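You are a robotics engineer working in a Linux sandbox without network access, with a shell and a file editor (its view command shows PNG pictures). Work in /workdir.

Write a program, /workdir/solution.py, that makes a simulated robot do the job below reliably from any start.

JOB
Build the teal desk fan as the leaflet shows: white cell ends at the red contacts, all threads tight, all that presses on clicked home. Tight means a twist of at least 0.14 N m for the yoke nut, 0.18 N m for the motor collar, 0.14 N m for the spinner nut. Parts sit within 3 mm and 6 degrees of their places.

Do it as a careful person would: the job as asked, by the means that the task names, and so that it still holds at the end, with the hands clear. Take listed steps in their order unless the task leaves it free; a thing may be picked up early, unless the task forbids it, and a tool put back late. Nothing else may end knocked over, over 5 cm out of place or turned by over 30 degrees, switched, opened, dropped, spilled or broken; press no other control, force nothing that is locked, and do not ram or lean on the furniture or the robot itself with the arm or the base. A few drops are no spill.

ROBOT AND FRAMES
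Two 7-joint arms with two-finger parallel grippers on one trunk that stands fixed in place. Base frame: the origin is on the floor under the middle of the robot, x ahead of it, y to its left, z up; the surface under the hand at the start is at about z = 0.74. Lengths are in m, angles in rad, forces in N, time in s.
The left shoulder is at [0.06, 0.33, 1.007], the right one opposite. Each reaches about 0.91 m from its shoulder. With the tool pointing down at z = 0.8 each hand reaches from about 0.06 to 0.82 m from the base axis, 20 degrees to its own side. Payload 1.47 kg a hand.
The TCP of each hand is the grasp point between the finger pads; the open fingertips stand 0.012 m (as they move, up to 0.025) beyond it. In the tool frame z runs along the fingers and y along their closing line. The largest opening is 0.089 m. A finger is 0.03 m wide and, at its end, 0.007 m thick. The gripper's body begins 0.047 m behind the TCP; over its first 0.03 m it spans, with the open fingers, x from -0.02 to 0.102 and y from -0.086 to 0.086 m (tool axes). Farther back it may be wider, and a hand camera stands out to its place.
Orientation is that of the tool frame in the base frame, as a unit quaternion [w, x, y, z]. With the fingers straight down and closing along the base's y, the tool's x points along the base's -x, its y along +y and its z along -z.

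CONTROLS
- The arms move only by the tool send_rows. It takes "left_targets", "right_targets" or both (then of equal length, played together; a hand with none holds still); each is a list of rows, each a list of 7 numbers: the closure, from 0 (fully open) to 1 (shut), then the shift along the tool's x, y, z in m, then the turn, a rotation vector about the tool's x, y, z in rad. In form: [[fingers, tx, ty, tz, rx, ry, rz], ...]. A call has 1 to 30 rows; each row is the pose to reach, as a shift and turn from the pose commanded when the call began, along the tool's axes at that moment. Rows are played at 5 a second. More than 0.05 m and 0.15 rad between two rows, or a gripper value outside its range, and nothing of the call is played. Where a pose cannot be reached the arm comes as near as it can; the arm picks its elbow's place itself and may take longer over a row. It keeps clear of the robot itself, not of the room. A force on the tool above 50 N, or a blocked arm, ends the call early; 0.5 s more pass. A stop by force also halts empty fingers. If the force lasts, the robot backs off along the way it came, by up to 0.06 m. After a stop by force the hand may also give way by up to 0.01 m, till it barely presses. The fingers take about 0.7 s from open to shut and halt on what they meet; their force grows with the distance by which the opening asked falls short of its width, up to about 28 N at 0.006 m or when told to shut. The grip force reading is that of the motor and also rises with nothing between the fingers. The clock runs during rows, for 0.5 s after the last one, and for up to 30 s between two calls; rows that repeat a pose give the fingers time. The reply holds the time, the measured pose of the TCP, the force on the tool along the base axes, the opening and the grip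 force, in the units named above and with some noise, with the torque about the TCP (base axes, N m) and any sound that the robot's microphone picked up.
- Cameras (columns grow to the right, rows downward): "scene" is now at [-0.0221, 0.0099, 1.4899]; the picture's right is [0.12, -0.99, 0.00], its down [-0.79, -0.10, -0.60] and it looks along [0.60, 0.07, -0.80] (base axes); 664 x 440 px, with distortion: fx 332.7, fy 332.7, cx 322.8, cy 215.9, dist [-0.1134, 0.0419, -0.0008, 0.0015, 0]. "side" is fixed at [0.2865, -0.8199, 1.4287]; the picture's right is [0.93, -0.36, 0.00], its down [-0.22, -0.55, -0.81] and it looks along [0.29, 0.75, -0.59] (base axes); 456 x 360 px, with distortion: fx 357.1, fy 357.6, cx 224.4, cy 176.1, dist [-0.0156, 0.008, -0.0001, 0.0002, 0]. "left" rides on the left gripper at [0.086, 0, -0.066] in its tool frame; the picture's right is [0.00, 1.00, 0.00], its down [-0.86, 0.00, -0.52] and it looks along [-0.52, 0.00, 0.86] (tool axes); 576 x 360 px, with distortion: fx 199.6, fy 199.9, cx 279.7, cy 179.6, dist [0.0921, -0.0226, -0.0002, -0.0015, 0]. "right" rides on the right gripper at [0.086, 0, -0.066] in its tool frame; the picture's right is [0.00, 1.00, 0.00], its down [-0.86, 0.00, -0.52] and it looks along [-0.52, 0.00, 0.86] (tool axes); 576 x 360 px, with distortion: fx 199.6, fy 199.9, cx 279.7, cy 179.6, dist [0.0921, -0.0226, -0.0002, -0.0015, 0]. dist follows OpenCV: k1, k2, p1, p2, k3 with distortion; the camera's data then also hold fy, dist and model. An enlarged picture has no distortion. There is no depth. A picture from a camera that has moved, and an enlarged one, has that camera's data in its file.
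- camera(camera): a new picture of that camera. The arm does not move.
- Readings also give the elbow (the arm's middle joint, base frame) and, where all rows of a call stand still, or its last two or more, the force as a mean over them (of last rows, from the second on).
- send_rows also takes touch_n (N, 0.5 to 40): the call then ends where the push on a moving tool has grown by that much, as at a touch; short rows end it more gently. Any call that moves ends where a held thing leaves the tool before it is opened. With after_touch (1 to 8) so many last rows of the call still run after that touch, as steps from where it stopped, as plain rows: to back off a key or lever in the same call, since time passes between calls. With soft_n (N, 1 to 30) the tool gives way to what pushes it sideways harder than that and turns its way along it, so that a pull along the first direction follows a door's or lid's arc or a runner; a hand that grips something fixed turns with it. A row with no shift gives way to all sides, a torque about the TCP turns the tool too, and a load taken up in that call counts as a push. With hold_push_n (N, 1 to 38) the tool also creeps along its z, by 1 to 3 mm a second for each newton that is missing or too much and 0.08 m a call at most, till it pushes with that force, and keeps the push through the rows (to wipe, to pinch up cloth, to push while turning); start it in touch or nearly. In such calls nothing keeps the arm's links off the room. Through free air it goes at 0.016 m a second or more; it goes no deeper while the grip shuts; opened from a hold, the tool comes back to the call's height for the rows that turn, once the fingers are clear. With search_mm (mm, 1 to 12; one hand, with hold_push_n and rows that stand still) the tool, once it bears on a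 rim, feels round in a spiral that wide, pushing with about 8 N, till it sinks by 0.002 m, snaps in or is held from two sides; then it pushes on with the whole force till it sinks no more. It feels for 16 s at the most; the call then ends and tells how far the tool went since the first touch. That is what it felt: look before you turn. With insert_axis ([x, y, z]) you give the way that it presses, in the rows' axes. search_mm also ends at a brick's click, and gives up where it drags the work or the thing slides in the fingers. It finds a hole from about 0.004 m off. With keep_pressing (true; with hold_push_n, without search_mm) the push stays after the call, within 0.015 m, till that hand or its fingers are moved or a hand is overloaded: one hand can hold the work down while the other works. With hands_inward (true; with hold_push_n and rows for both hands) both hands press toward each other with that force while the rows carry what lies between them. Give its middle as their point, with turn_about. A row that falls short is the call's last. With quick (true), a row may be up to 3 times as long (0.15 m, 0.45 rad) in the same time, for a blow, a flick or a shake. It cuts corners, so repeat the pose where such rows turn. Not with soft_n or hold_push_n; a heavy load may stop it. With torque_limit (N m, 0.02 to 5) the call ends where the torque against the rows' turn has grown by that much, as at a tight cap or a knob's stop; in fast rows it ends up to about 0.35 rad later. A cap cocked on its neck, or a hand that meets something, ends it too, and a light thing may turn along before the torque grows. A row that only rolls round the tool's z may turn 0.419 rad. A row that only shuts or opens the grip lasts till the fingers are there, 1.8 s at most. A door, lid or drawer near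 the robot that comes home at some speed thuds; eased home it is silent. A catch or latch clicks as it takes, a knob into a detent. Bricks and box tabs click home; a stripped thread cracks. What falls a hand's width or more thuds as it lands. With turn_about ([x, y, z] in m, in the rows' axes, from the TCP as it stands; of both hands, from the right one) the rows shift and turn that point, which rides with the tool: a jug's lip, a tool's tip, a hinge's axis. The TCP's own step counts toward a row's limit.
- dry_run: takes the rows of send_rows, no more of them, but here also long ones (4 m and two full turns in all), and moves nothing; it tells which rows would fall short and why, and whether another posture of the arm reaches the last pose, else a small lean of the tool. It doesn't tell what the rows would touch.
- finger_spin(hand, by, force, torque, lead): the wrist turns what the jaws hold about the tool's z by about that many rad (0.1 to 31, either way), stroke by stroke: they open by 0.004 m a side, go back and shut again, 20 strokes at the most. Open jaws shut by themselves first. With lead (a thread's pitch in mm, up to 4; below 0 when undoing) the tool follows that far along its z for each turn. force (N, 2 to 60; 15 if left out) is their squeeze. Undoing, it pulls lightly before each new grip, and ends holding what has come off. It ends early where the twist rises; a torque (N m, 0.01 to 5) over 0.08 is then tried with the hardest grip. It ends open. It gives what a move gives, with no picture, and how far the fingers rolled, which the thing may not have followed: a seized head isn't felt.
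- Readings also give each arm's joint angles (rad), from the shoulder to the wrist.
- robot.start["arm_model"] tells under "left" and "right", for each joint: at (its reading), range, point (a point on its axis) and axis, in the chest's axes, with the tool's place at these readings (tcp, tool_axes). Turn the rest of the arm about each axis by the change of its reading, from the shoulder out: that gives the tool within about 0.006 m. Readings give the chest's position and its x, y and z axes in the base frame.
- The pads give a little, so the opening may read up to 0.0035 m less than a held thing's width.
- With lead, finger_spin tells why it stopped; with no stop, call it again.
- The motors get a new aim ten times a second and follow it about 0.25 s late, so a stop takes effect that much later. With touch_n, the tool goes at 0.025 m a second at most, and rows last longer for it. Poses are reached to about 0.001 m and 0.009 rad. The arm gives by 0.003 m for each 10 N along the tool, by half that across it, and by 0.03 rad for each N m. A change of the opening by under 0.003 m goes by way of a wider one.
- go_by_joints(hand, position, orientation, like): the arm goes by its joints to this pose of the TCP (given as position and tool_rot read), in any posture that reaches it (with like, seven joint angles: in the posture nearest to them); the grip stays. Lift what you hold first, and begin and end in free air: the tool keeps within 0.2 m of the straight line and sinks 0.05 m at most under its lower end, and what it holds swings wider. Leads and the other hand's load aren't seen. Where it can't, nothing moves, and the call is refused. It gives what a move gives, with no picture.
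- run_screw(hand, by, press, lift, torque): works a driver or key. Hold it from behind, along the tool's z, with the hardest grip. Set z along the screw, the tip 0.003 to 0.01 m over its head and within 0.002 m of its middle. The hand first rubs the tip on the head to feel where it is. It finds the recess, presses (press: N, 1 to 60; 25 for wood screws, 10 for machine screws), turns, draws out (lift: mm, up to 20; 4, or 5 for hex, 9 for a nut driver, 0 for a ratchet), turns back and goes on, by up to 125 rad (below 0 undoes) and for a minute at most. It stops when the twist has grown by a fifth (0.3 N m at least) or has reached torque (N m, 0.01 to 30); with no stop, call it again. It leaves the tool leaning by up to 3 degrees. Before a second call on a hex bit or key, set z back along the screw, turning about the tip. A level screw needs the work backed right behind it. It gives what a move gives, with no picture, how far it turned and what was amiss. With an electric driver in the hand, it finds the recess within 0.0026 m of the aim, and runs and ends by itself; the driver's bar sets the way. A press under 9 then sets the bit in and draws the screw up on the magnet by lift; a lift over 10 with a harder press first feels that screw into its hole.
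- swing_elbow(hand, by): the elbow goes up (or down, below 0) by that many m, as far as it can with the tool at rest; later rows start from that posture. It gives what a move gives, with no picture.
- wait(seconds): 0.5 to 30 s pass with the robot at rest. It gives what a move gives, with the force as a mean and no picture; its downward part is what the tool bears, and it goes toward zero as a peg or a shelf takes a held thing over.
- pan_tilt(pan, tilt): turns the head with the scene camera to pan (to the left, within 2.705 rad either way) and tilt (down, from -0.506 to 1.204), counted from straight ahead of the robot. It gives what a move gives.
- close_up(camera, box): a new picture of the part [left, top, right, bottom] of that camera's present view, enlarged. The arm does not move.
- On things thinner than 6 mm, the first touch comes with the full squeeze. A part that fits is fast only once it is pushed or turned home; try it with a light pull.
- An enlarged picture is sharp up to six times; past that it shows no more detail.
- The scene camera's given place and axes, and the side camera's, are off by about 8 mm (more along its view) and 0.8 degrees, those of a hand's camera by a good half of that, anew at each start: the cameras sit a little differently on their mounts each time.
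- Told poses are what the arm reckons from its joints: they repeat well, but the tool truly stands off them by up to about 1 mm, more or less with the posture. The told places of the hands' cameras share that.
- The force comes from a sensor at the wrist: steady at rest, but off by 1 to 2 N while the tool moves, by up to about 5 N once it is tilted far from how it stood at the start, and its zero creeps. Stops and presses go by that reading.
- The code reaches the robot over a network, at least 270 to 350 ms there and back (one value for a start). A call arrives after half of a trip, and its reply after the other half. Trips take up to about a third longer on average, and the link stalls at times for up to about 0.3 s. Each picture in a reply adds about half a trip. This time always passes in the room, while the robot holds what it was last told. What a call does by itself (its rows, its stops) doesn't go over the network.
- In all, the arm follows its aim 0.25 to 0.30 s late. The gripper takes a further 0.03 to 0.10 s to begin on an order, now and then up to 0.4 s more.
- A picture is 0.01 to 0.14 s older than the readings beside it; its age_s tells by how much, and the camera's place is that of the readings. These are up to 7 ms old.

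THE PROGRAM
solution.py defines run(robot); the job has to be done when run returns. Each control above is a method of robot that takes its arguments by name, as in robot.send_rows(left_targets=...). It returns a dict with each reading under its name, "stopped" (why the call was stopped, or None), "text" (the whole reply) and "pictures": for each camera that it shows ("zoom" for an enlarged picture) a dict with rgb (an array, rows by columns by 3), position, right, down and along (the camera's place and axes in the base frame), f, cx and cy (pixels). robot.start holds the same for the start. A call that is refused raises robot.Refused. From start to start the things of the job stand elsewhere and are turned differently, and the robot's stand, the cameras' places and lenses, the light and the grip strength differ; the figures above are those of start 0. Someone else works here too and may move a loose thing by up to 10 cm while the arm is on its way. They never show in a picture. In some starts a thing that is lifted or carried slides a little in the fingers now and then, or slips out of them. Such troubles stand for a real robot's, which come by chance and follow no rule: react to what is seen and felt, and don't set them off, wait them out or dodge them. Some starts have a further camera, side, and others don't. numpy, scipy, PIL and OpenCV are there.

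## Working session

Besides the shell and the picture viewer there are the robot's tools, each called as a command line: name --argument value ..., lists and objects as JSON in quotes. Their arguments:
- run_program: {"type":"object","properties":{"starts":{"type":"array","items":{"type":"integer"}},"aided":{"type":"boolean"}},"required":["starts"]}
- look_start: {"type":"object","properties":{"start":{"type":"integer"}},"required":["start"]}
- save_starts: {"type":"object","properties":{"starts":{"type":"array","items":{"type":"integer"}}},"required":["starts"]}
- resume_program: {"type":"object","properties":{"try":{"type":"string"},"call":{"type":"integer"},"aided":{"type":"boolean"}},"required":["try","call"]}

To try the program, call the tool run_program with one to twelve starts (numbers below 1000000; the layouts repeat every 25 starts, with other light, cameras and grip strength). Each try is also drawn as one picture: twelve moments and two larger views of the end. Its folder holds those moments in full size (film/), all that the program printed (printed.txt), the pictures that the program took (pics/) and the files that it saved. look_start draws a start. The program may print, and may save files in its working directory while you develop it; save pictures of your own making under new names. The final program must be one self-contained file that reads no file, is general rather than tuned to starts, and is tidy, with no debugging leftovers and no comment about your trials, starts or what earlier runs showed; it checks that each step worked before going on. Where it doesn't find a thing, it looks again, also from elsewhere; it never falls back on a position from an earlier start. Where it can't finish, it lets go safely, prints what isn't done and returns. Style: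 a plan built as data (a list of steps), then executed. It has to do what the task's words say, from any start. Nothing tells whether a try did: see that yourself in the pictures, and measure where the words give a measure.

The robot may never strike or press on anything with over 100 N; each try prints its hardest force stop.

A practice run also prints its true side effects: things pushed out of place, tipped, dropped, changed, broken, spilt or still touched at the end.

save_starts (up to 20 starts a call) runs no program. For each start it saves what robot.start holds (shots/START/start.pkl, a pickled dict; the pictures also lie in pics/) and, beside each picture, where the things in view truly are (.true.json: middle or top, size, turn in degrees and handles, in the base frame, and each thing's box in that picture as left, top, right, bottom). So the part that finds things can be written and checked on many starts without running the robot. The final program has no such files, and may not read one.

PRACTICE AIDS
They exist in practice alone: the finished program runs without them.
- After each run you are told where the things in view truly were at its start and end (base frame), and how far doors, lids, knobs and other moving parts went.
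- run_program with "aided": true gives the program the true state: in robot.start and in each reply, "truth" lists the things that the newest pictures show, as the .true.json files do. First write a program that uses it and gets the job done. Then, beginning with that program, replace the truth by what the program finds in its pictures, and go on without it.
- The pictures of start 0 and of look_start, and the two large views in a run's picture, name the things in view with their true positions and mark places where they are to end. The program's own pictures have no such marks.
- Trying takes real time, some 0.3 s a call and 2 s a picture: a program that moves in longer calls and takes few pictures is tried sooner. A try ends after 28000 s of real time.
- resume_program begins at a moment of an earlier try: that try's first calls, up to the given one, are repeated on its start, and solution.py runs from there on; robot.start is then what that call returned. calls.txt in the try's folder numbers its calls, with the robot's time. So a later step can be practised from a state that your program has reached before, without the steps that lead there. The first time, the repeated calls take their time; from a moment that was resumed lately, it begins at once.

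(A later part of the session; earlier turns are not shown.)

```bash
cd /workdir; cat src/handler.py
```

```text
# --------------------------------------------------------------------------
# Handling: getting about, picking up, setting down
# --------------------------------------------------------------------------

SIDES = (0.0, 0.9, -0.9)


class Handler:
    def __init__(self, robot):
        self.world = World()
        self.eyes = Eyes(robot, self.world)
        self.arms = [Arm(robot, "left"), Arm(robot, "right")]
        self.site = np.array([0.41, 0.0, TABLE_Z])
        self.failed = []

    # Getting about

    @staticmethod
    def lifted(arm, T, level):
        """The pose raised to a level, and drawn in or straightened as far as the arm needs."""
        T = raised(T, max(0.0, level - T[2, 3]))
        inward, upright = (arm.shoulder - T[:3, 3]) * (1, 1, 0), rotvec(inv(T) @ tool_down(0, 0, 0, heading_of(T)))
        ways = (way for k in range(20) for way in (shifted(T, inward * 0.02 * k), T @ pose(rotvec=upright * 0.05 * k)))
        return next((way for way in ways if arm.solve(way) is not None), None)

    def passable(self, arm, start, end, need):
        """Whether the way by the joints from start to end keeps clear of everything."""
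        load, but = ((arm.held.shape, arm.hold), [arm.held]) if arm.held else (None, [])
        first, last = (self.world.room(arm, arm.links(q)[0], arm.gap, but, load, q) for q in (start, end))
        count = int(max(np.abs(end - start)[:6].max() / 0.035, abs(end[6] - start[6]) / 0.15)) + 2
        for q in np.linspace(start, end, count + 1)[1:-1]:
            for thing, distance in self.world.room(arm, arm.links(q)[0], arm.gap, but, load, q).items():
                if distance < max(0, min(need, first.get(thing, FAR) - 1.5 * MM, last.get(thing, FAR) - 1.5 * MM)):
                    return False
        return True

    def route(self, arm, goal, need):
        """Stops on a clear way to a goal that lie above its ends, as low as will do."""
        for level in (0, 0.83, 0.86, 0.89, 0.92, 0.95, 0.98, 1.02, 1.06, 1.12, 1.2):
            up, over = (self.lifted(arm, T, level) if level > T[2, 3] + 0.01 else None for T in (arm.pose, goal))
            for stops in ([over], [up], [up, over]) if level else ([],):
                if any(T is None or self.room_now(arm, T) < need for T in stops):
                    continue
                joints = [arm.joints] + [arm.solve(T) for T in stops + [goal]]
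                if all(self.passable(arm, a, b, need) for a, b in zip(joints, joints[1:])):
                    return stops + [goal]
        return None

    def way_out(self, arm, start, joints, need=8 * MM):
        """Stops, found by steps at random, that lead from start to where the arm can swing to its rest."""
        chance, ways, rest = np.random.default_rng(0), [([], start, joints)], arm.solve(arm.rest)
        if self.passable(arm, joints, rest, need):
            return []
        for _ in range(300):
            way, T, joints = ways[int(len(ways) * chance.random() ** 2)]
            size = chance.uniform(0.02, 0.12)
            stop = shifted(backed(T, size * chance.random()), size * (UP + chance.normal(size=3)) / 2)
            stop = stop @ pose(rotvec=1.5 * size * chance.normal(size=3))
            there = arm.solve(stop)
            if self.room_now(arm, stop) > max(0, min(need, self.room_now(arm, T))) and self.passable(arm, joints, there, need):
                if self.passable(arm, there, rest, need):
                    return way + [stop]
                ways.append((way + [stop], stop, there))
        if start is arm.pose:
            arm.follow(raised(arm.aim, 0.04), touch_n=10)
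        raise Trouble(f"the {arm.side} arm has no clear way")

    def room_now(self, arm, T, gap=None):
        load, but = ((arm.held.shape, arm.hold), [arm.held]) if arm.held else (None, [])
        return self.world.least_room(arm, T, gap or arm.gap, but, load)

    def draw_clear(self, arm):
        """Lifts a hand straight up from between things."""
        heights = np.arange(0, 0.14, 0.015)
        height = next((h for h in heights if self.room_now(arm, raised(arm.aim, h)) > 8 * MM), 0)
        if height:
            self.check(arm, arm.follow(raised(arm.aim, height)))

    def open_up(self, arm):
        """Opens an empty hand fully if there is room."""
        if not arm.held and arm.closure and self.room_now(arm, arm.pose, OPEN) > 8 * MM:
            arm.follow(OPEN)

    def travel(self, arm, goal):
        """Brings a hand to a pose in free air by a clear way, with the other arm out of its way."""
        for other in self.arms:
            if other is not arm and goal is not arm.rest:
                self.park(other)
        if arm.solve(goal) is None:
            raise Trouble(f"the {arm.side} arm cannot reach its next place")
        self.draw_clear(arm)
        stops = self.route(arm, goal, 0.02) or self.route(arm, goal, 0.008)
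        if not stops:
            stops = self.way_out(arm, arm.pose, arm.joints) + [arm.rest]
            stops += [] if goal is arm.rest else self.way_out(arm, goal, arm.solve(goal))[::-1] + [goal]
        for T in stops:
            self.check(arm, arm.swing(T))
        self.open_up(arm)

    def park(self, arm):
        if norm(arm.pose[:3, 3] - arm.rest[:3, 3]) > 0.02:
            self.travel(arm, arm.rest)

    def park_both(self):
        for arm in self.arms:
            self.park(arm)

    @staticmethod
    def check_hold(arm, reply):
        """Raises Trouble if the part has left the hand."""
        if arm.held and (arm.gap < arm.width - 4.5 * MM or "left the tool" in str(reply["stopped"])):
            part, arm.held = arm.held, None
            part.lose(arm.pose[:3, 3])
            raise Trouble(f"the {part.name} has slipped out of the fingers")

    def check(self, arm, reply):
        """Raises Trouble if the part has left the hand or a move was cut short."""
        self.check_hold(arm, reply)
        if reply["stopped"]:
            raise Trouble(f"the {arm.side} arm was stopped: {reply['stopped']}")

    # The hand cameras

    def calibrate(self, arm, part):
        pictures = []
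        self.park(next(other for other in self.arms if other is not arm))
        toward = math.atan2(*(part.middle - arm.shoulder)[1::-1])
        for roll, ahead, aside in ((-2.4, 0.05, 0.0), (-0.8, 0.02, 0.05), (0.8, 0.07, -0.05), (2.4, 0.03, 0.0)):
            T = tool_down(*part.middle[:2], TABLE_Z + 0.14, toward + roll * arm.sign) @ pose((ahead - 0.05, aside, 0))
            views = (self.lifted(arm, T, TABLE_Z + height) for height in (0.14, 0.17, 0.2))
            T = next((T for T in views if T is not None and self.world.least_room(arm, T, OPEN) > 0.015), None)
            if T is not None:
                self.travel(arm, T)
                pictures.append(arm.photo(bounds(part.shape, part.pose, part.doubt + 0.015)))
        self.eyes.calibrate(arm, part, pictures)
        self.eyes.glance(arm.photo(), self.world.seen_from_afar())

    # Picking up

    def reachable(self, parts, grasps):
        """Those of grasps(arm, part) that an arm can reach, whatever stands in their way, unless they failed twice."""
        for arm, part in itertools.product(self.arms, parts):
            for grasp in grasps(arm, part) if arm.sign * part.middle[1] > -0.14 and arm.calibrated else ():
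                joints = arm.solve(grasp.tool)
                lookout = None if joints is None else arm.solve(grasp.lookout)
                if lookout is not None and abs(joints[6] - lookout[6]) < 1 and grasp.width + grasp.slack < OPEN:
                    grasp.cost += 0.1 * joints[6] ** 2 + 0.3 * abs(joints[4]) + 5 * max(0, 0.8 - joints[3])
                    failures = sum(grasp.resemblance(other) for other in self.failed)
                    grasp.cost += 2 * norm(grasp.tool[:2, 3] - arm.shoulder[:2]) + 4 * failures
                    if failures < 2:
                        yield grasp

    def hindrances(self, grasp):
        """What is in the way of a grasp; sets how far the fingers open for it, and adds the cost of a tight fit."""
        arm, part, movable = grasp.arm, grasp.part, set(self.world.loose()) - {grasp.part}
        for spare, need, cost in ((8, 2, 0.0), (4, 2, 0.5), (2.2, 2, 1.5), (1.5, -0.5, 6.0)):
            grasp.gap, least = min(OPEN, grasp.width + grasp.slack + 2 * spare * MM), {}
            stops = [(backed(grasp.tool, back), grasp.gap) for back in (0, 0.025, 0.05)]
            for stop in stops + [(grasp.lookout, OPEN), (raised(grasp.tool, 0.02), grasp.width, [part])]:
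                for thing, distance in self.world.room(arm, *stop).items():
                    if thing in self.world.kit(part):
                        distance += thing.doubt + 2 * MM
                    if thing or distance < 2 * MM:
                        least[thing] = min(least.get(thing, FAR), distance if thing else -FAR)
                blocking = {thing for thing, distance in least.items() if distance < need * MM}
                if not blocking <= movable:
                    break
            if not blocking:
                grasp.cost += cost + 1.5 * ramp(min([FAR] + [least[thing] for thing in least if thing is not part]), 0.015, 0)
                break
        return blocking

    def best_grasp(self, grasps):
        best = None
        for grasp in sorted(grasps, key=lambda grasp: grasp.cost):
            if best and grasp.cost >= best.cost:
                break
            if not self.hindrances(grasp) and (not best or grasp.cost < best.cost):
                best = grasp
        return best

    def look_at(self, arm, part):
        """Measures a loose part from where the hand is."""
        picture = arm.photo(bounds(part.shape, part.pose, part.doubt + 0.035))
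        if not part.fallen:
            radius = 1.5 * part.doubt + 8 * MM
            sight = self.eyes.spot(part, picture, radius)
            if (part.unsure or sight.score < LIKELY) and not part.aslant:
                sight = self.eyes.spot(part, picture, radius + 8 * MM, any_way=True)
            if sight.score < LIKELY and sight.agreement * sight.share < 0.65:
                part.dismiss()
                raise Trouble(f"the {part.name} is not where it was seen")
            self.eyes.settle(part, sight.pose)
            part.aslant = part.shape is CELL and self.world.on_rack(part.pose)
        self.eyes.glance(picture, self.world.seen_from_afar())
        if part.aslant:
            here = arm.aim
            aside = max((here @ pose((0, 0.05 * k, -0.01)) for k in BOTH), key=lambda T: self.world.least_room(arm, T, OPEN))
            self.check(arm, arm.follow(aside))
            sight = self.eyes.triangulate(part, [picture, arm.photo(bounds(part.shape, part.pose, 0.02))])
            self.check(arm, arm.follow(here))
            part.pose, part.doubt = sight.pose, 0.0
            if part.fallen and sight.score + sight.agreement < CONVINCING - 0.25:
                part.dismiss()
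                raise Trouble(f"the {part.name} does not lie as it seemed to")

    def pick(self, options):
        """Picks a part up by the best of the grasps that options() gives, as seen from close by."""
        grasp = self.best_grasp(options())
        for _ in range(4):
            if grasp is None:
                return None
            arm, part, lookout = grasp.arm, grasp.part, grasp.lookout
            self.failed.append(grasp)
            self.travel(arm, lookout)
            self.look_at(arm, part)
            self.failed.pop()
            grasps = list(options())
            for other in grasps:
                turn = norm(rotvec(inv(lookout) @ other.tool))
                other.near = other.arm is arm and other.part is part and turn < 0.5 and norm((other.lookout - lookout)[:3, 3]) < 0.04
                other.cost += turn if other.near else 3
            grasp = self.best_grasp(grasps)
            if grasp and grasp.near:
                self.failed.append(grasp)
                self.take(grasp)
                self.failed.pop()
                self.check(arm, arm.follow(raised(arm.aim, 0.025)))
                return arm
        return None

    def last_look(self, grasp):
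        """Draws back and raises Trouble unless the part lies between the fingers as it is thought to."""
        arm, part = grasp.arm, grasp.part
        picture = arm.photo(bounds(part.shape, part.pose, 0.015))
        view = self.eyes.among_others(part, picture)
        sight = fit(part.shape, [view], part.pose, on_level(part.shape, 2 * MM, 0.02, part.pose), 2 * MM)
        trace("last look", part.name, sight.agreement, sight.share, sight.values * 1000, sight, view, part.shape)
        same = sight.agreement > 0.3
        if part.unsure and not part.aslant:
            other = self.eyes.spot(part, picture, 0.01, any_way=True)
            alike = other.pose[:3, 2] @ part.pose[:3, 2]
            if other.score > LIKELY and (abs(alike) if part.shape is WEIGHT else alike) < 0.9:
                part.pose, same = other.pose, False
        if not same:
            arm.follow(grasp.lookout, OPEN)
            part.doubt = 0.03
            raise Trouble(f"the {part.name} is no longer under the hand as it seemed to be")

    def take(self, grasp):
        """Brings the fingers down round a part and shuts them."""
        arm, part = grasp.arm, grasp.part
        stopped = arm.follow(grasp.gap, backed(grasp.tool, grasp.depth + 8 * MM), touch_n=7)["stopped"]
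        if not stopped:
            self.last_look(grasp)
            stopped = arm.follow(grasp.tool, touch_n=7)["stopped"] or arm.follow(0.0)["stopped"]
        trace("shut", part.name, arm.gap * 1000, grasp.width * 1000, arm.force, stopped)
        if stopped or not -4 * MM < arm.gap - grasp.width < grasp.slack + 1.5 * MM:
            arm.follow(grasp.gap, grasp.lookout, OPEN)
            part.doubt, part.unsure = 0.01, True
            raise Trouble(f"the fingers did not get the {part.name}")
        arm.held, arm.hold, arm.width = part, inv(arm.pose) @ grasp.tool @ grasp.hold, grasp.width
        arm.hold[1, 3], arm.early = grasp.hold[1, 3], 0.0
        part.unsure, part.aslant, part.fallen = part.fallen or toppled(part.pose), False, False
        part.cones = part.mistaken = ()

    def feel(self, arm):
        """Looks how the part sits in the fingers: as it was taken, unless it has clearly slid, turned or swung."""
        part, shape = arm.held, arm.held.shape
        picture = arm.photo(bounds(shape, arm.pose @ arm.hold, 12 * MM))
        T, pads = arm.pose @ arm.hold, arm.pose @ pose((0, 0, fingertip(arm.width) - 5 * MM))
        spin, upright = 0.004 * bool(shape.period), flat(*pads[:3, 3], heading_of(pads))
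        sights = [(0.0, fit(shape, [picture], T, (2 * MM, 0.6 * MM, 0.3 * MM, 0.001, 0.003, spin), 2 * MM, pads))]
        for lower in (raised(T, -slide * MM) for slide in SLIDES.get(shape, [2.5])):
            sights += [(0.12, fit_widely(shape, picture, lower, (0.3 * MM, 0.6 * MM, 2.5 * MM, 0.001, 0.003, spin), upright)),
                       (0.33, fit_widely(shape, picture, lower, (2 * MM, 0.6 * MM, 2 * MM, 0.002, 0.08, 2 * spin), pads))]
        if shape in HELD_BY_A_ROUND:
            sights.append((0.18, fit_widely(shape, picture, T, (2 * MM, 0.6 * MM, 2 * MM, 0.002, 0.003, 0.05), pads)))
        ratings = [(sight.agreement > AGREED) * (sight.agreement - handicap) for handicap, sight in sights]
        sight = sights[np.argmax(ratings)][1]
        trace("held", part.name, {0.0: "firm", 0.12: "SUNK", 0.33: "SWUNG", 0.18: "TURNED"}[sights[np.argmax(ratings)][0]], *(one.agreement for _, one in sights),
              twist(inv(pads) @ sight.pose @ inv(T) @ pads) * 1000, sight, picture, shape)
        if sight.agreement > AGREED:
            arm.hold = inv(arm.pose) @ sight.pose
        if shape is DRUM:
            picture.screen(DRUM, sight.pose)
            spokes = fit_widely(SPOKES, picture, sight.pose, on_level(SPOKES, 0.3 * MM, 0.04), sight.pose)
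            trace("spokes", spokes.agreement, math.degrees(spokes.values[5]))
            arm.hold = arm.hold @ flat(yaw=spokes.values[5] * (spokes.agreement > AGREED))

    # Finding what is lost

    def two_views(self, centre, radius, side):
        """Two pictures of a place, from above and a hand's width apart; none if no hand can get there."""
        for arm in sorted((arm for arm in self.arms if arm.calibrated), key=lambda arm: norm(arm.shoulder - centre)):
            toward = math.atan2(*(centre - arm.shoulder)[1::-1])
            for turn, height, lean in itertools.product((side, 0), radius + np.array([0.14, 0.18, 0.22, 0.28]), (0.45, 0.65, 0.9)):
                T = tool_down(*centre, toward + turn, lean)
                T = shifted(T, -T[:3, :3] @ (arm.mount[:3, 3] + arm.mount[:3, 2] * height))
                first, second = (T @ pose((0, 0.045 * k, 0)) for k in BOTH)
                room = min(self.world.least_room(arm, at, OPEN) for at in (first, T, second))
                if room > 0.015 and self.route(arm, first, 0.008):
                    region = np.vstack([grid(centre + UP * rise, radius + 0.02, radius / 3) for rise in (0, 0.05)])
                    self.travel(arm, first)
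                    picture = arm.photo(region)
                    self.check(arm, arm.follow(second))
                    return [picture, arm.photo(region)]
        return []

    def leads(self, part):
        """Where a lost part may be, the likeliest first: each a centre, a radius, a side to look from and a cone."""
        shape, floor = part.shape, self.world.places(0.01, 0.2)
        large = [other.middle for other in self.world.standing([self.world.leaflet]) if other.shape.radius > 0.065]
        near = max(large, key=lambda middle: middle[2], default=self.site) if part.last_seen is None else part.last_seen
        everywhere = np.vstack([floor + UP * shape.middle[2], self.world.nooks(shape, floor, 0.01)])
        changed = [(cone.within(everywhere), cone) for cone in part.cones]
        changed = sorted((item for item in changed if len(item[0])), key=lambda item: norm((item[0].mean(0) - near)[:2]))
        self.park_both()
        side, seen = SIDES[part.searches % len(SIDES)], []
        sights = self.eyes.candidates(part, self.eyes.overview(), self.world.places(1.5 * coarseness(shape)))[:3]
        trace("candidates", part.name, [(round(sight.score, 2), apply(sight.pose, shape.middle)) for sight in sights])
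        sights = [(sight.score, (apply(sight.pose, shape.middle), 0.03 + shape.radius, side, Cone())) for sight in sights]
        yield from (lead for value, lead in sights if value > 0.75)
        for each_side, (places, cone) in itertools.product(SIDES, changed):
            radius = max(norm(np.ptp(places[:, :2], axis=0)) / 2, shape.radius) + 0.015
            yield (places.min(0) + places.max(0)) / 2, radius, each_side, cone
        yield from (lead for value, lead in sights if 0.5 < value <= 0.75)
        for places in ([near], large, self.world.places(0.17, 0.17) + (0.07, 0.07, 0)):
            for place in sorted(places, key=lambda place: norm(place - near)):
                if all(norm((place - other)[:2]) > 0.04 for other in seen):
                    seen.append(place)
                    yield np.r_[place[:2], TABLE_Z], 0.12, side, Cone()

    def find(self, part):
        """Looks for a lost part, from afar and then from close by."""
        if not any(arm.calibrated for arm in self.arms):
            return self.eyes.survey()
        for centre, radius, side, cone in self.leads(part):
            pictures = self.two_views(centre, min(radius, 0.16), side)
            trace("VIEWS", part.name, centre, radius, cone, pictures)
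            if pictures:
                self.eyes.glance(pictures[0], [other for other in self.world.loose() if not other.fallen], 0.025)
                if any(look(part, pictures, centre, radius, cone) for look in (self.eyes.on_mat, self.eyes.on_things)):
                    return

    # Setting down

    def let_go(self, arm, T, spare=5 * MM):
        """Opens the fingers a little and draws them off the part, which is left at T."""
        part, arm.held = arm.held, None
        part.pose, part.doubt, part.pixel = T, 0.0, None
        back = fingertip(arm.width) - apply(arm.hold, part.shape.corners)[:, 2].min() + 0.025
        self.check(arm, arm.follow(min(OPEN, max(arm.width, arm.gap) + 2 * spare), backed(arm.aim, back)))
        self.open_up(arm)

    @staticmethod
    def releasing(arm, T):
        """The tool pose from which the held part comes to rest at T.

        A leaning hand that cannot come low enough leans less, and the part tips the rest of the way by itself.
        """
        shape, upright, ways = arm.held.shape, -np.sign(lean_of(T @ inv(arm.hold))), []
        middle = apply(arm.hold, shape.middle)
        for tip in range(0, 25, 3):
            tool = T @ inv(arm.hold) @ pose(middle, (0, upright * math.radians(tip), 0)) @ pose(-middle)
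            tool = raised(tool, lowest(shape, T) - lowest(shape, tool @ arm.hold))
            low = min(hand_corners(tool, gap)[:, 2].min() for gap in (arm.width, min(OPEN, arm.width + 0.01)))
            drop = max(0.0, TABLE_Z + MM - low)
            ways.append((drop + 0.02 * MM * tip ** 2, raised(tool, drop)))
            if not drop:
                break
        return min(ways, key=lambda way: way[0])[1]

    def set_down(self, arm, T):
        """Sets what the hand holds on the bench at T. If it touches as early here as elsewhere, it only hangs low."""
        self.travel(arm, raised(self.releasing(arm, T), 0.025))
        self.feel(arm)
        tool = self.releasing(arm, T)
        if not arm.follow(raised(tool, 0.02), raised(tool, 5 * MM), touch_n=6)["stopped"]:
            arm.follow(raised(tool, -7 * MM), touch_n=3, step=3 * MM)
        trace("set down", (arm.pose - tool)[:3, 3] * 1000, arm.force)
        part, early = arm.held, (arm.pose - tool)[2, 3]
        if early > 4.5 * MM and abs(early - arm.early) > 2.5 * MM:
            arm.early = early
            self.world.taken.append(T[:3, 3])
            self.check(arm, arm.follow(raised(arm.aim, 0.04)))
            raise Trouble(f"something lies under the {part.name}")
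        if early > 4.5 * MM:
            part.unsure = True
            self.world.taken.pop()
        self.let_go(arm, T)
        part.unsure |= toppled(T)
        part.doubt = 0.012 if part.unsure else 3 * MM

    def handy(self, part, T):
        """Whether a hand could take the part that is now held again from T, to fit it or to stand it up."""
        part.pose, part.doubt = T, 5 * MM
        grasps = righting_grasps if toppled(T) else functools.partial(named_grasps, grips=FITTING_GRIPS[part.shape])
        return any(not self.hindrances(grasp) for grasp in self.reachable([part], grasps))

    def resting_place(self, arm, rest=None):
        """A free place on the bench for what the hand holds, lying like rest; if possible, one that is handy."""
        part = arm.held
        if rest is None:
            rest = arm.pose @ arm.hold
            rest = rest if toppled(rest) and part.shape is not CELL else np.eye(4)
        rest = grounded(part.shape, rest)
        places = self.world.places(0.02)
        reach = np.linalg.norm(places[:, :2] - arm.shoulder[:2], axis=1)
        radius = np.linalg.norm(apply(rest, part.shape.corners)[:, :2], axis=1).max()
        free = self.world.free_floor(places, [part]) - radius
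        off_site = np.linalg.norm(places - self.site, axis=1) - radius
        cost = np.abs(reach - 0.5) + 4 * np.maximum(0, 0.07 - free) + 3 * np.maximum(0, 0.2 - off_site)
        cost += 0.3 * np.linalg.norm(places - arm.pose[:3, 3], axis=1) + np.maximum(0, -arm.sign * places[:, 1])
        cost += np.maximum(0, np.abs(places[:, 1]) - 0.35)
        usable = (free > 0.02) & (reach > 0.26) & (reach < 0.72)
        good = usable & (off_site > 0.12) & (reach > 0.33) & (reach < 0.68)
        choices = [(place, some is good) for some in (good, usable) for place in places[some][np.argsort(cost[some])][:200:2]]
        heading = heading_of(rest @ inv(arm.hold))
        for place, choosy in choices:
            toward = math.atan2(*(place - arm.shoulder)[1::-1])
            for turn in (0, 0.5, -0.5, 1.2, -1.2, 2.0, -2.0, 2.7, -2.7):
                T = flat(*place, toward + turn - heading) @ rest
                tool = self.releasing(arm, T)
                rooms = (self.world.room(arm, at, OPEN, [part]) for at in (tool, raised(tool, 0.02), backed(tool, 0.06)))
                clear = all(distance > (0.015 if thing else 0) for room in rooms for thing, distance in room.items())
                if clear and (not choosy or self.handy(part, T)):
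                    return T
        raise Trouble(f"there is no free place for the {part.name}")

    def stand_up(self, part):
        """Turns a toppled part back by a quarter turn, if a hand can get at it for that."""
        arm = self.pick(lambda: self.reachable([part], righting_grasps))
        if arm:
            lean = max(RIGHTING_LEANS, key=lambda lean: abs(lean - lean_of(arm.pose)))
            rest = tool_down(0, 0, 0, 0, lean) @ arm.hold
            self.set_down(arm, self.resting_place(arm, rest if toppled(rest) else np.eye(4)))
        return arm

    def fetch(self, part, depth=0):
        """Brings a part that is too far off or hemmed in to a free place, after whatever is in the way."""
        def options(awkward=True):
            return self.reachable([part], functools.partial(fetching_grasps, awkward=awkward))

        arm = self.pick(functools.partial(options, awkward=False))
        if not arm:
            self.park_both()
            self.eyes.check_leaflet()
            arm = self.pick(options)
        if arm:
            return self.set_down(arm, self.resting_place(arm))
        loose = set(self.world.loose()) - {part}
        blocking = [things for things in map(self.hindrances, sorted(options(), key=lambda grasp: grasp.cost)) if things <= loose]
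        if not blocking or depth > 1:
            if part.fallen:
                part.dismiss()
            raise Trouble(f"the {part.name} cannot be reached")
        for other in min(blocking, key=len):
            self.fetch(other, depth + 1)
```

```bash
cd /workdir; cat src/builder.py
```

```text
# --------------------------------------------------------------------------
# Building the fan
# --------------------------------------------------------------------------

SEATED = 3 * MM
SQUARE = math.radians(1.0)
MISSES = [flat_mm(1.3 * x, 1.3 * y) for x, y in ((0, 0), (-1, 0), (1, 0), (-2, 0), (0, 1), (0, -1), (2, 0))]


@dataclass(frozen=True)
class Thread:
    """A nut first bears start above its place and is down after about so many turns; the hand turns by stroke."""
    start: float = 0.0
    turns: float = 0.0
    stroke: float = 0.0
    torque: float = 0.0


@dataclass(frozen=True, eq=False)
class Step:
    """What is done with which part, the part that it goes on, and its place there.

    It first meets its host entry above that place. From view (back, up) the hand's camera sees both.
    It is pressed with up to force; to let go, each finger opens by spare. The camera keeps to the given sides.
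    """
    title: str
    action: str
    shape: Shape = None
    host: str = None
    place: np.ndarray = None
    entry: float = 0.0
    view: tuple = (0.0, 0.03)
    force: float = 4.0
    click: bool = False
    spare: float = 4 * MM
    thread: Thread = Thread()
    sides: tuple = None


class Builder(Handler):
    def __init__(self, robot):
        super().__init__(robot)
        self.done, self.balked, self.flaws = set(), [], []

    def carry_out(self, step):
        """Tries a step, afresh after any trouble; tells whether it is done."""
        for _ in range(20):
            try:
                if self.done:
                    self.recover(step)
                getattr(self, step.action)(step)
            except Exception as trouble:
                print(f"{step.title}: {trouble}")
                trace("TROUBLE", trouble, "" if isinstance(trouble, Trouble) else traceback.format_exc()[-900:])
            if step in self.done:
                return True
        return False

    def recover(self, step):
        """Frees the hands, finds what is lost, and takes what has fallen onto other things off them."""
        for arm in self.arms:
            if arm.held:
                self.set_down(arm, self.resting_place(arm))
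            self.open_up(arm)
        self.park_both()
        cones, ready = self.eyes.changes(), any(arm.calibrated for arm in self.arms)
        for part in self.world.parts.values():
            needed = part.shape is step.shape
            if part.pose is None and part.searches < ready + 3 * needed:
                part.cones += cones * (part.searches == 0 and part.last_seen is not None)
                self.find(part)
                part.searches += 1
            if part.pose is None and needed:
                raise Trouble(f"the {part.name} is nowhere to be seen")
        for part in self.world.loose():
            if part.fallen:
                self.fetch(part)

    def clear_hands(self):
        """Puts down what a hand holds, and takes the hands away."""
        for arm in self.arms:
            for _ in range(3):
                try:
                    if arm.held:
                        self.set_down(arm, self.resting_place(arm))
                    self.park(arm)
                    break
                except Exception as trouble:
                    print(f"clearing the {arm.side} hand: {trouble}")

    # Getting ready

    def survey(self, step):
        self.world.bench = flat(0.62, 0, TABLE_Z)
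        for arm in self.arms:
            self.check(arm, arm.swing(arm.rest))
        self.eyes.find_bench()
        self.eyes.survey()
        self.done.add(step)

    def touching(self, arm, gap):
        """A tool pose at which the fingertips meet a free spot of the bench, at middling reach."""
        places = self.world.places(0.02)
        reach = np.linalg.norm(places[:, :2] - arm.shoulder[:2], axis=1)
        cost = np.abs(reach - 0.5) + 0.3 * np.abs(places[:, 1] - 0.15 * arm.sign)
        for place in places[np.argsort(cost + 5 * np.maximum(0, 0.06 - self.world.free_floor(places)))]:
            T = tool_down(*place[:2], TABLE_Z + fingertip(gap) + 0.3 * MM, math.atan2(*(place - arm.shoulder)[1::-1]))
            clear = all(distance > (0.015 if thing else 0) for thing, distance in self.world.room(arm, T, gap).items())
            if clear and self.world.least_room(arm, raised(T, 0.07), OPEN) > 0.015:
                return T
        raise Trouble("there is no free spot on the bench")

    def gauge_hands(self, step):
        """Learns how high each hand truly stands, from a light touch of its fingertips on the bench."""
        for arm in self.arms:
            T = self.touching(arm, 0.02)
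            self.travel(arm, raised(T, 0.07))
            arm.tare()
            if not arm.follow(0.02, raised(T, 6 * MM), touch_n=3)["stopped"]:
                arm.follow(raised(T, -4 * MM), touch_n=3, step=1.5 * MM)
                self.press(arm, raised(T, -2 * MM), 2)
            height, touched = (arm.pose - T)[2, 3], arm.push > 1.5
            trace("touch", arm.side, T[:2, 3], height * 1000, arm.push)
            self.check(arm, arm.follow(raised(T, 0.07), OPEN))
            if not touched or height > 4 * MM:
                self.world.taken.append(T[:3, 3])
                raise Trouble(f"the {arm.side} hand has not felt the bench")
            arm.correct_height(-height)
        self.done.add(step)

    def in_the_way(self, base, T):
        box = np.array([[BASE.corners.min(0), BASE.corners.max(0)]])
        return [part for part, gap in self.world.gaps(T, box, [base]).items() if gap + part.doubt < 0.022]

    def choose_site(self, base):
        """A place for the base that both arms reach, away from the bench's edge and with little on it."""
        def cost(T):
            edge = apply(inv(self.world.bench), T[:3, 3])[0] - BENCH.corners[:, 0].min()
            things = sum(100 if part.shape is RACK else 1 for part in self.in_the_way(base, T))
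            things += sum(100 * (norm(place - T[:3, 3]) < 0.06) for place in self.world.taken)
            return things + 25 * max(0, 0.19 - edge) + 60 * norm((T[:3, 3] - (0.41, 0, TABLE_Z)) * (1, 1.3, 1)) ** 2

        return min((flat(*place, -math.pi / 2) for place in grid((0.41, 0, TABLE_Z), 0.12, 0.015)), key=cost)

    def set_up(self, step):
        """Stands the base where both hands can work on it."""
        base = self.world.parts["base"]
        first, second = sorted(self.arms, key=lambda arm: norm(arm.shoulder - base.middle))
        if not first.calibrated:
            self.calibrate(first, base)
        if norm(base.pose[:3, 3] - self.site) > 0.02 or abs(yaw_of(base.pose) + math.pi / 2) > 0.1:
            T = self.choose_site(base)
            self.site = T[:3, 3]
            trace("site", self.site, [part.name for part in self.in_the_way(base, T)])
            if not second.calibrated and second.sign * base.middle[1] > -0.1:
                self.calibrate(second, base)
            for part in self.in_the_way(base, T):
                self.fetch(part)
            self.set_down(self.bring(step, T), T)
        for arm in self.arms:
            if not arm.calibrated:
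                self.calibrate(arm, base)
        base.fitted = True
        self.done.add(step)

    # Bringing a part

    def placings(self, arm, step, hold, width, T):
        """Costs and poses like T at which a hand can put a part so held, cheapest first."""
        found, alike = [], [part for part in self.world.loose() if part.shape is step.shape]
        for like in likenesses(step.shape, T):
            tool = like @ inv(hold)
            if step.sides and min(abs(wrap(yaw_of(inv(T) @ tool) - math.radians(side))) for side in step.sides) > 0.14:
                continue
            joints = arm.solve(tool)
            if joints is not None:
                room = self.world.room(arm, tool, min(OPEN, width + 4 * MM), alike)
                if min(distance + (thing.doubt if thing else FAR) for thing, distance in room.items()) > -0.5 * MM:
                    found.append((0.1 * joints[6] ** 2 + 0.3 * abs(yaw_of(tool)), like))
        return sorted(found, key=lambda item: item[0])

    def fitting_grasps(self, parts, step, T):
        """Grasps with an upright hand after which the part can be put at T."""
        costs = {}
        upright = [part for part in parts if not toppled(part.pose)]
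        for grasp in self.reachable(upright, functools.partial(named_grasps, grips=FITTING_GRIPS[step.shape])):
            arm, key = grasp.arm, (grasp.arm, grasp.hold.tobytes())
            if key not in costs:
                costs[key] = [cost for cost, _ in self.placings(arm, step, grasp.hold, grasp.width, T)]
            if costs[key]:
                parked = norm(arm.pose[:3, 3] - arm.rest[:3, 3]) < 0.02
                grasp.cost += costs[key][0] + 0.5 * parked + 3 * self.balked.count((step, arm))
                yield grasp

    def bring(self, step, T):
        """Picks up the step's part so that it can be put at T, after fetching it or standing it up if need be."""
        for _ in range(7):
            parts = [part for part in self.world.loose() if part.shape is step.shape]
            arm = self.pick(lambda: self.fitting_grasps(parts, step, T))
            if arm:
                return arm
            part = min(parts, key=lambda part: toppled(part.pose) + min(norm(part.middle - arm.shoulder) for arm in self.arms))
            if not (toppled(part.pose) and self.stand_up(part)):
                self.fetch(part)
        raise Trouble(f"the {step.title} cannot be taken up")

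    # Putting a part in

    def sight_up(self, arm, step):
        """Looks at the part in the hand and at its place; gives the part's pose at that place."""
        part, host = arm.held, self.world.parts[step.host]
        placings = self.placings(arm, step, arm.hold, arm.width, host.pose @ step.place)
        if not placings:
            raise Trouble(f"the {part.name} is not held so that it can be put in")
        like = placings[0][1]
        place = inv(host.pose) @ like
        self.travel(arm, like @ inv(arm.hold) @ pose((-step.view[0], 0, -step.entry - step.view[1])))
        self.feel(arm)
        picture = arm.photo(bounds(host.shape, host.pose, 10 * MM))
        picture.screen(part.shape, arm.pose @ arm.hold)
        sight = self.eyes.locate(host, picture)
        if sight.agreement < AGREED - 0.1:
            self.set_down(arm, self.resting_place(arm))
            self.park(arm)
            self.eyes.find_fan()
            raise Trouble(f"the {host.name} is not where it was")
        self.world.move_fan(host, sight.pose)
        return host.pose @ place

    def offers(self, step):
        """Lowers the step's part onto its place; each further time it is lifted and aimed a little differently."""
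        arm, tried = self.bring(step, self.world.parts[step.host].pose @ step.place), []
        turn = flat(yaw=sum(other is step for other, _ in self.balked) * math.pi / 4)
        lift = step.entry + 0.6 * step.view[1]
        for _ in MISSES:
            T = self.sight_up(arm, step) @ flat(yaw=step.thread.stroke / 2)
            goal = max((T @ inv(arm.hold) @ turn @ miss @ inv(turn) for miss in MISSES),
                       key=lambda aim: min([0.9 * MM] + [norm((aim - other)[:3, 3]) for other in tried]))
            tried.append(goal)
            self.check(arm, arm.follow(raised(goal, lift), raised(goal, step.entry + 4 * MM)))
            arm.tare()
            heights = [step.thread.start + k * MM for k in (5.7, 4.2, 3.2, 2.2)]
            reply = arm.follow(*(raised(goal, h) for h in heights if h < step.entry + 4 * MM), touch_n=3, step=2 * MM)
            trace("lower", (arm.pose - goal)[:3, 3] * 1000, arm.force, arm.sounds, reply["stopped"])
            self.check_hold(arm, reply)
            yield arm, T, goal
            trace("NOT HOME", (arm.pose - goal)[2, 3] * 1000, arm.sounds)
            self.check(arm, arm.follow(raised(arm.eased, lift)))
        self.balked.append((step, arm))
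        arm.held.unsure = True
        raise Trouble(f"the {arm.held.name} does not go home")

    def press(self, arm, goal, force, click=False):
        """Presses down little by little, up to a force or a click; gives the height above the goal."""
        for _ in range(60):
            height = (arm.pose - goal)[2, 3]
            if arm.push > force or height < -SEATED or click and arm.clicked and height < SEATED:
                break
            self.check(arm, arm.follow(raised(arm.aim, -0.7 * MM - 0.1 * MM * max(0, arm.push))))
            trace("press", (arm.aim - goal)[2, 3] * 1000, (arm.pose - goal)[:3, 3] * 1000, arm.force, arm.sounds)
        trace("height", height * 1000)
        return height

    def holds_fast(self, arm):
        """Tries with a light pull whether the part has caught."""
        here = arm.eased
        arm.follow(*[raised(here, 2.5 * MM)] * 3)
        fast = arm.push < -2.2
        trace("pull", arm.push, (arm.pose - here)[2, 3] * 1000, arm.sounds)
        arm.follow(here)
        return fast

    def press_on_top(self, arm, step, grip):
        """Presses with the fingertips on a part that was let go at the tool pose grip, until it clicks."""
        above = arm.aim
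        for force in step.force * np.array([0.7, 1.0, 1.5]):
            if not arm.clicked:
                arm.tare()
                arm.follow(max(0, arm.width - 12 * MM), grip, touch_n=3, step=2 * MM)
                self.press(arm, grip, force)
                self.check(arm, arm.follow(above))
        self.open_up(arm)

    def finish(self, arm, step, T):
        """Lets go of the part at T, and makes sure that it has stayed there and has not sprung out of its catch."""
        part, grip = arm.held, arm.eased
        arm.follow(grip)
        part.fitted = True
        self.done.add(step)
        self.let_go(arm, T, step.spare)
        if arm.sounds[-1:] == ["pop"]:
            if step.click:
                self.press_on_top(arm, step, grip)
            if not arm.clicked:
                self.flaws.append(f"a catch that came loose at the {step.title}")
        sight = self.eyes.locate(part, arm.photo(bounds(part.shape, T, 15 * MM)))
        trace("after", part.name, twist(inv(self.world.parts[step.host].pose) @ sight.pose) * 1000, arm.sounds)
        if sight.agreement > AGREED and norm((sight.pose - T)[:3, 3]) < 5 * MM:
            part.pose = sight.pose
        elif sight.agreement < AGREED - 0.25:
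            self.done.remove(step)
            part.lose()
            raise Trouble(f"the {part.name} has not stayed in its place")

    def put_in(self, step):
        """Lays a part into its place, and presses it until it clicks if it is one that does."""
        for arm, T, goal in self.offers(step):
            height = self.press(arm, goal, step.force, step.click)
            if (arm.clicked or height < SEATED and self.holds_fast(arm)) if step.click else abs(height) < SEATED:
                return self.finish(arm, step, T)

    # Threads

    def stroke(self, arm, T, angle):
        """Turns the nut in the hand about the axis of T; tells how far it went before the twist rose."""
        start = arm.aim
        on_axis = norm((T - start)[:2, 3]) < 0.1 * MM and tilt_of(start @ DOWN) < 1e-4
        turns = [angle] if on_axis else np.linspace(0, angle, int(angle / 0.13) + 2)[1:]
        reply = arm.follow(*(turned_about(T, -turn, start) for turn in turns), torque_limit=0.09)
        trace("stroke", angle, (arm.pose @ arm.hold - T)[:3, 3] * 1000, arm.force, arm.twist, arm.gap * 1000, arm.sounds, reply["stopped"])
        self.check_hold(arm, reply)
        return yaw_of(inv(start) @ arm.pose) if reply["stopped"] else angle

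    def grip_anew(self, arm, grip):
        """Opens the fingers, turns the hand back to the pose grip, and bears lightly on the nut again."""
        back = grip @ flat(yaw=yaw_of(inv(grip) @ arm.aim))
        self.check_hold(arm, arm.follow(arm.eased, arm.width + 8 * MM, back, grip, 0.0, raised(grip, -1.2 * MM)))

    def tighten(self, arm, stroke, torque):
        """Turns on slowly until the twist reaches the torque; tells whether it does so within the stroke."""
        for _ in range(int(stroke / 0.84)):
            if arm.twist > torque - 0.02:
                return True
            on = raised(arm.aim, -1.5 * MM * (arm.push < 5)) @ flat(yaw=0.84)
            reply = arm.follow(on, roll=0.035, torque_limit=torque - arm.twist)
            trace("tighten", torque, yaw_of(inv(on) @ arm.pose) + 0.84, arm.push, arm.twist, arm.gap * 1000, arm.sounds, reply["stopped"])
            if "torque" in str(reply["stopped"]):
                return True
            self.check(arm, reply)
        return False

    def run_down(self, arm, thread, T):
        """Turns a nut stroke by stroke, and gently where it is due to be down; tells whether it is tight.

        It aims well over the torque asked for, and less far over it if the fingers slip on the nut.
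        """
        grip = tool_down(*T[:2, 3], arm.pose[2, 3], heading_of(arm.aim))
        left, margin = thread.turns * 2 * math.pi - 0.5, 0.065
        while left > -(thread.turns + 1) * math.pi:
            height, angle = arm.pose[2, 3], min(left, thread.stroke) if left > 0 else thread.stroke
            turned = self.stroke(arm, T, angle)
            left -= max(turned, 0.1)
            grip = raised(grip, arm.pose[2, 3] - height)
            self.grip_anew(arm, grip)
            if turned < angle or -0.11 < left <= 0:
                if self.tighten(arm, thread.stroke, thread.torque + margin):
                    return True
                left, margin = left - thread.stroke, max(0.035, margin - 0.015)
                self.grip_anew(arm, grip)
        return False

    def screw_on(self, step):
        """Sets a nut on its thread, runs it down and tightens it."""
        for arm, T, goal in self.offers(step):
            if self.press(arm, goal, 3) < step.thread.start + SEATED:
                if self.run_down(arm, step.thread, T):
                    return self.finish(arm, step, T)
                if self.holds_fast(arm):
                    self.flaws.append(f"tightening the {step.title}")
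                    return self.finish(arm, step, T)

    def yoke_askew(self, clips):
        """How far the yoke is turned on the shell, as the scene camera shows it by its clips."""
        shell, axis = self.world.parts["shell"], self.world.parts["yoke"].pose
        self.park_both()
        picture = self.eyes.scene.photo(np.vstack([bounds(part.shape, part.pose, 0.02) for part in self.world.fan()]))
        starts = (turned_about(axis, turn, shell.pose) for turn in np.arange(-0.75, 0.2, 0.15))
        seen = max((self.eyes.locate(shell, picture, T) for T in starts), key=lambda sight: sight.agreement)
        if seen.agreement < AGREED - 0.1:
            return 0.0
        self.world.move_fan(shell, turned_about(axis, yaw_of(inv(shell.pose) @ seen.pose), shell.pose))
        first, second = (self.eyes.locate(clip, picture, seen.pose @ inv(shell.pose) @ clip.pose) for clip in clips)
        x, y = (inv(seen.pose) @ (first.pose - second.pose))[:2, 3]
        return wrap(math.atan2(y, x), math.pi) if min(first.agreement, second.agreement) > AGREED - 0.1 else 0.0

    def square_up(self, step):
        """Tightening turns the yoke in its play. The fingers, shutting round a clip, bring it back."""
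        yoke, clips = self.world.parts["yoke"].pose, [part for part in self.world.fan() if part.shape is CLIP]
        for _ in range(3):
            askew = self.yoke_askew(clips)
            trace("askew", math.degrees(askew))
            if abs(askew) < SQUARE:
                break
            grasps = self.reachable(clips, functools.partial(named_grasps, grips=FITTING_GRIPS[CLIP]))
            outer = [grasp for grasp in grasps if norm((grasp.tool - yoke)[:2, 3]) > norm((grasp.part.pose - yoke)[:2, 3])]
            grasp = min(outer, key=lambda grasp: grasp.cost)
            arm, clip, gap = grasp.arm, grasp.part, grasp.width + 18 * MM
            self.travel(arm, grasp.lookout)
            sight = self.eyes.locate(clip, arm.photo(bounds(CLIP, clip.pose, 0.02)))
            if sight.agreement < AGREED:
                raise Trouble(f"the {clip.name} is not where it was")
            square = turned_about(yoke, -askew, sight.pose)
            tool, clip.pose = square @ inv(clip.pose) @ grasp.tool, square
            self.check(arm, arm.follow(gap, backed(tool, grasp.depth + 8 * MM)))
            if not arm.follow(tool, touch_n=5)["stopped"]:
                arm.follow(grasp.width - 3 * MM, tool, tool)
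                trace("squared", arm.gap * 1000, arm.force, arm.sounds)
            self.check(arm, arm.follow(gap, backed(tool, grasp.depth + 0.025)))
        self.done.add(step)


# --------------------------------------------------------------------------
# The plan, in the leaflet's order
# --------------------------------------------------------------------------

PLAN = [
    Step("survey of the bench", "survey"),
    Step("height of the hands", "gauge_hands"),
    Step("base", "set_up", BASE),
    *(Step("weight", "put_in", WEIGHT, "base", flat_mm(51.8 * k, 14, 4), 8 * MM, spare=1.7 * MM) for k in BOTH),
    *(Step("cell", "put_in", CELL, "base", flat_mm(0, y, 7.6), 14 * MM, force=22, click=True, spare=1.7 * MM)
      for y in CELL_ROWS),
    Step("dial board", "put_in", BOARD, "base", flat_mm(0, -42, 8), 6 * MM, force=14, click=True),
    Step("shell", "put_in", SHELL, "base", flat_mm(0, 0, 7), 37 * MM, (0.09, 0.03), force=14, click=True),
    *(Step("knob", "put_in", KNOB, "shell", flat_mm(22 * k, -42, 28), 13 * MM, force=6, click=True) for k in BOTH),
    Step("yoke", "put_in", YOKE, "shell", flat_mm(0, 14, 27.3), 24 * MM),
    Step("yoke nut", "screw_on", NUT, "shell", flat_mm(0, 14, 32.9), 18 * MM, sides=(90, 270),
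         thread=Thread(start=8 * MM, turns=6, stroke=1.7, torque=0.14)),
    Step("drum", "put_in", DRUM, "yoke", flat_mm(0, 0, 65.8), 47 * MM, (0.05, 0.02)),
    *(Step("clip", "put_in", CLIP, "yoke", flat_mm(76 * k, 0, 105.5), 9 * MM, force=10, click=True) for k in BOTH),
    Step("motor", "put_in", MOTOR, "drum", flat_mm(0, 0, 3.5), 18 * MM, (0.0, 0.04)),
    Step("motor collar", "screw_on", COLLAR, "motor", flat_mm(0, 0, 9.8), 46 * MM, (0.02, 0.02),
         thread=Thread(start=6.5 * MM, turns=3, stroke=2.8, torque=0.18)),
    Step("impeller", "put_in", IMPELLER, "motor", flat_mm(0, 0, 27.5), 29 * MM, (0.06, 0.03)),
    Step("spinner nut", "screw_on", SPINNER, "motor", flat_mm(0, 0, 46.5), 10 * MM,
         thread=Thread(start=5.5 * MM, turns=6, stroke=2.8, torque=0.14)),
    Step("yoke square on the shell", "square_up"),
    Step("grille", "put_in", GRILLE, "drum", flat_mm(0, 0, 47.5), 18 * MM, (0.07, 0.03), force=14, click=True),
    Step("cap", "put_in", CAP, "grille", flat_mm(0, 0, 26.2), 7 * MM, force=10, click=True),
]


def run(robot):
    builder = Builder(robot)
    for step in PLAN:
        if not builder.carry_out(step):
            break
    builder.clear_hands()
    missing = builder.flaws + [step.title for step in PLAN if step not in builder.done]
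    print("Not done: " + ", ".join(missing) + "." if missing else "All steps are done.")
```

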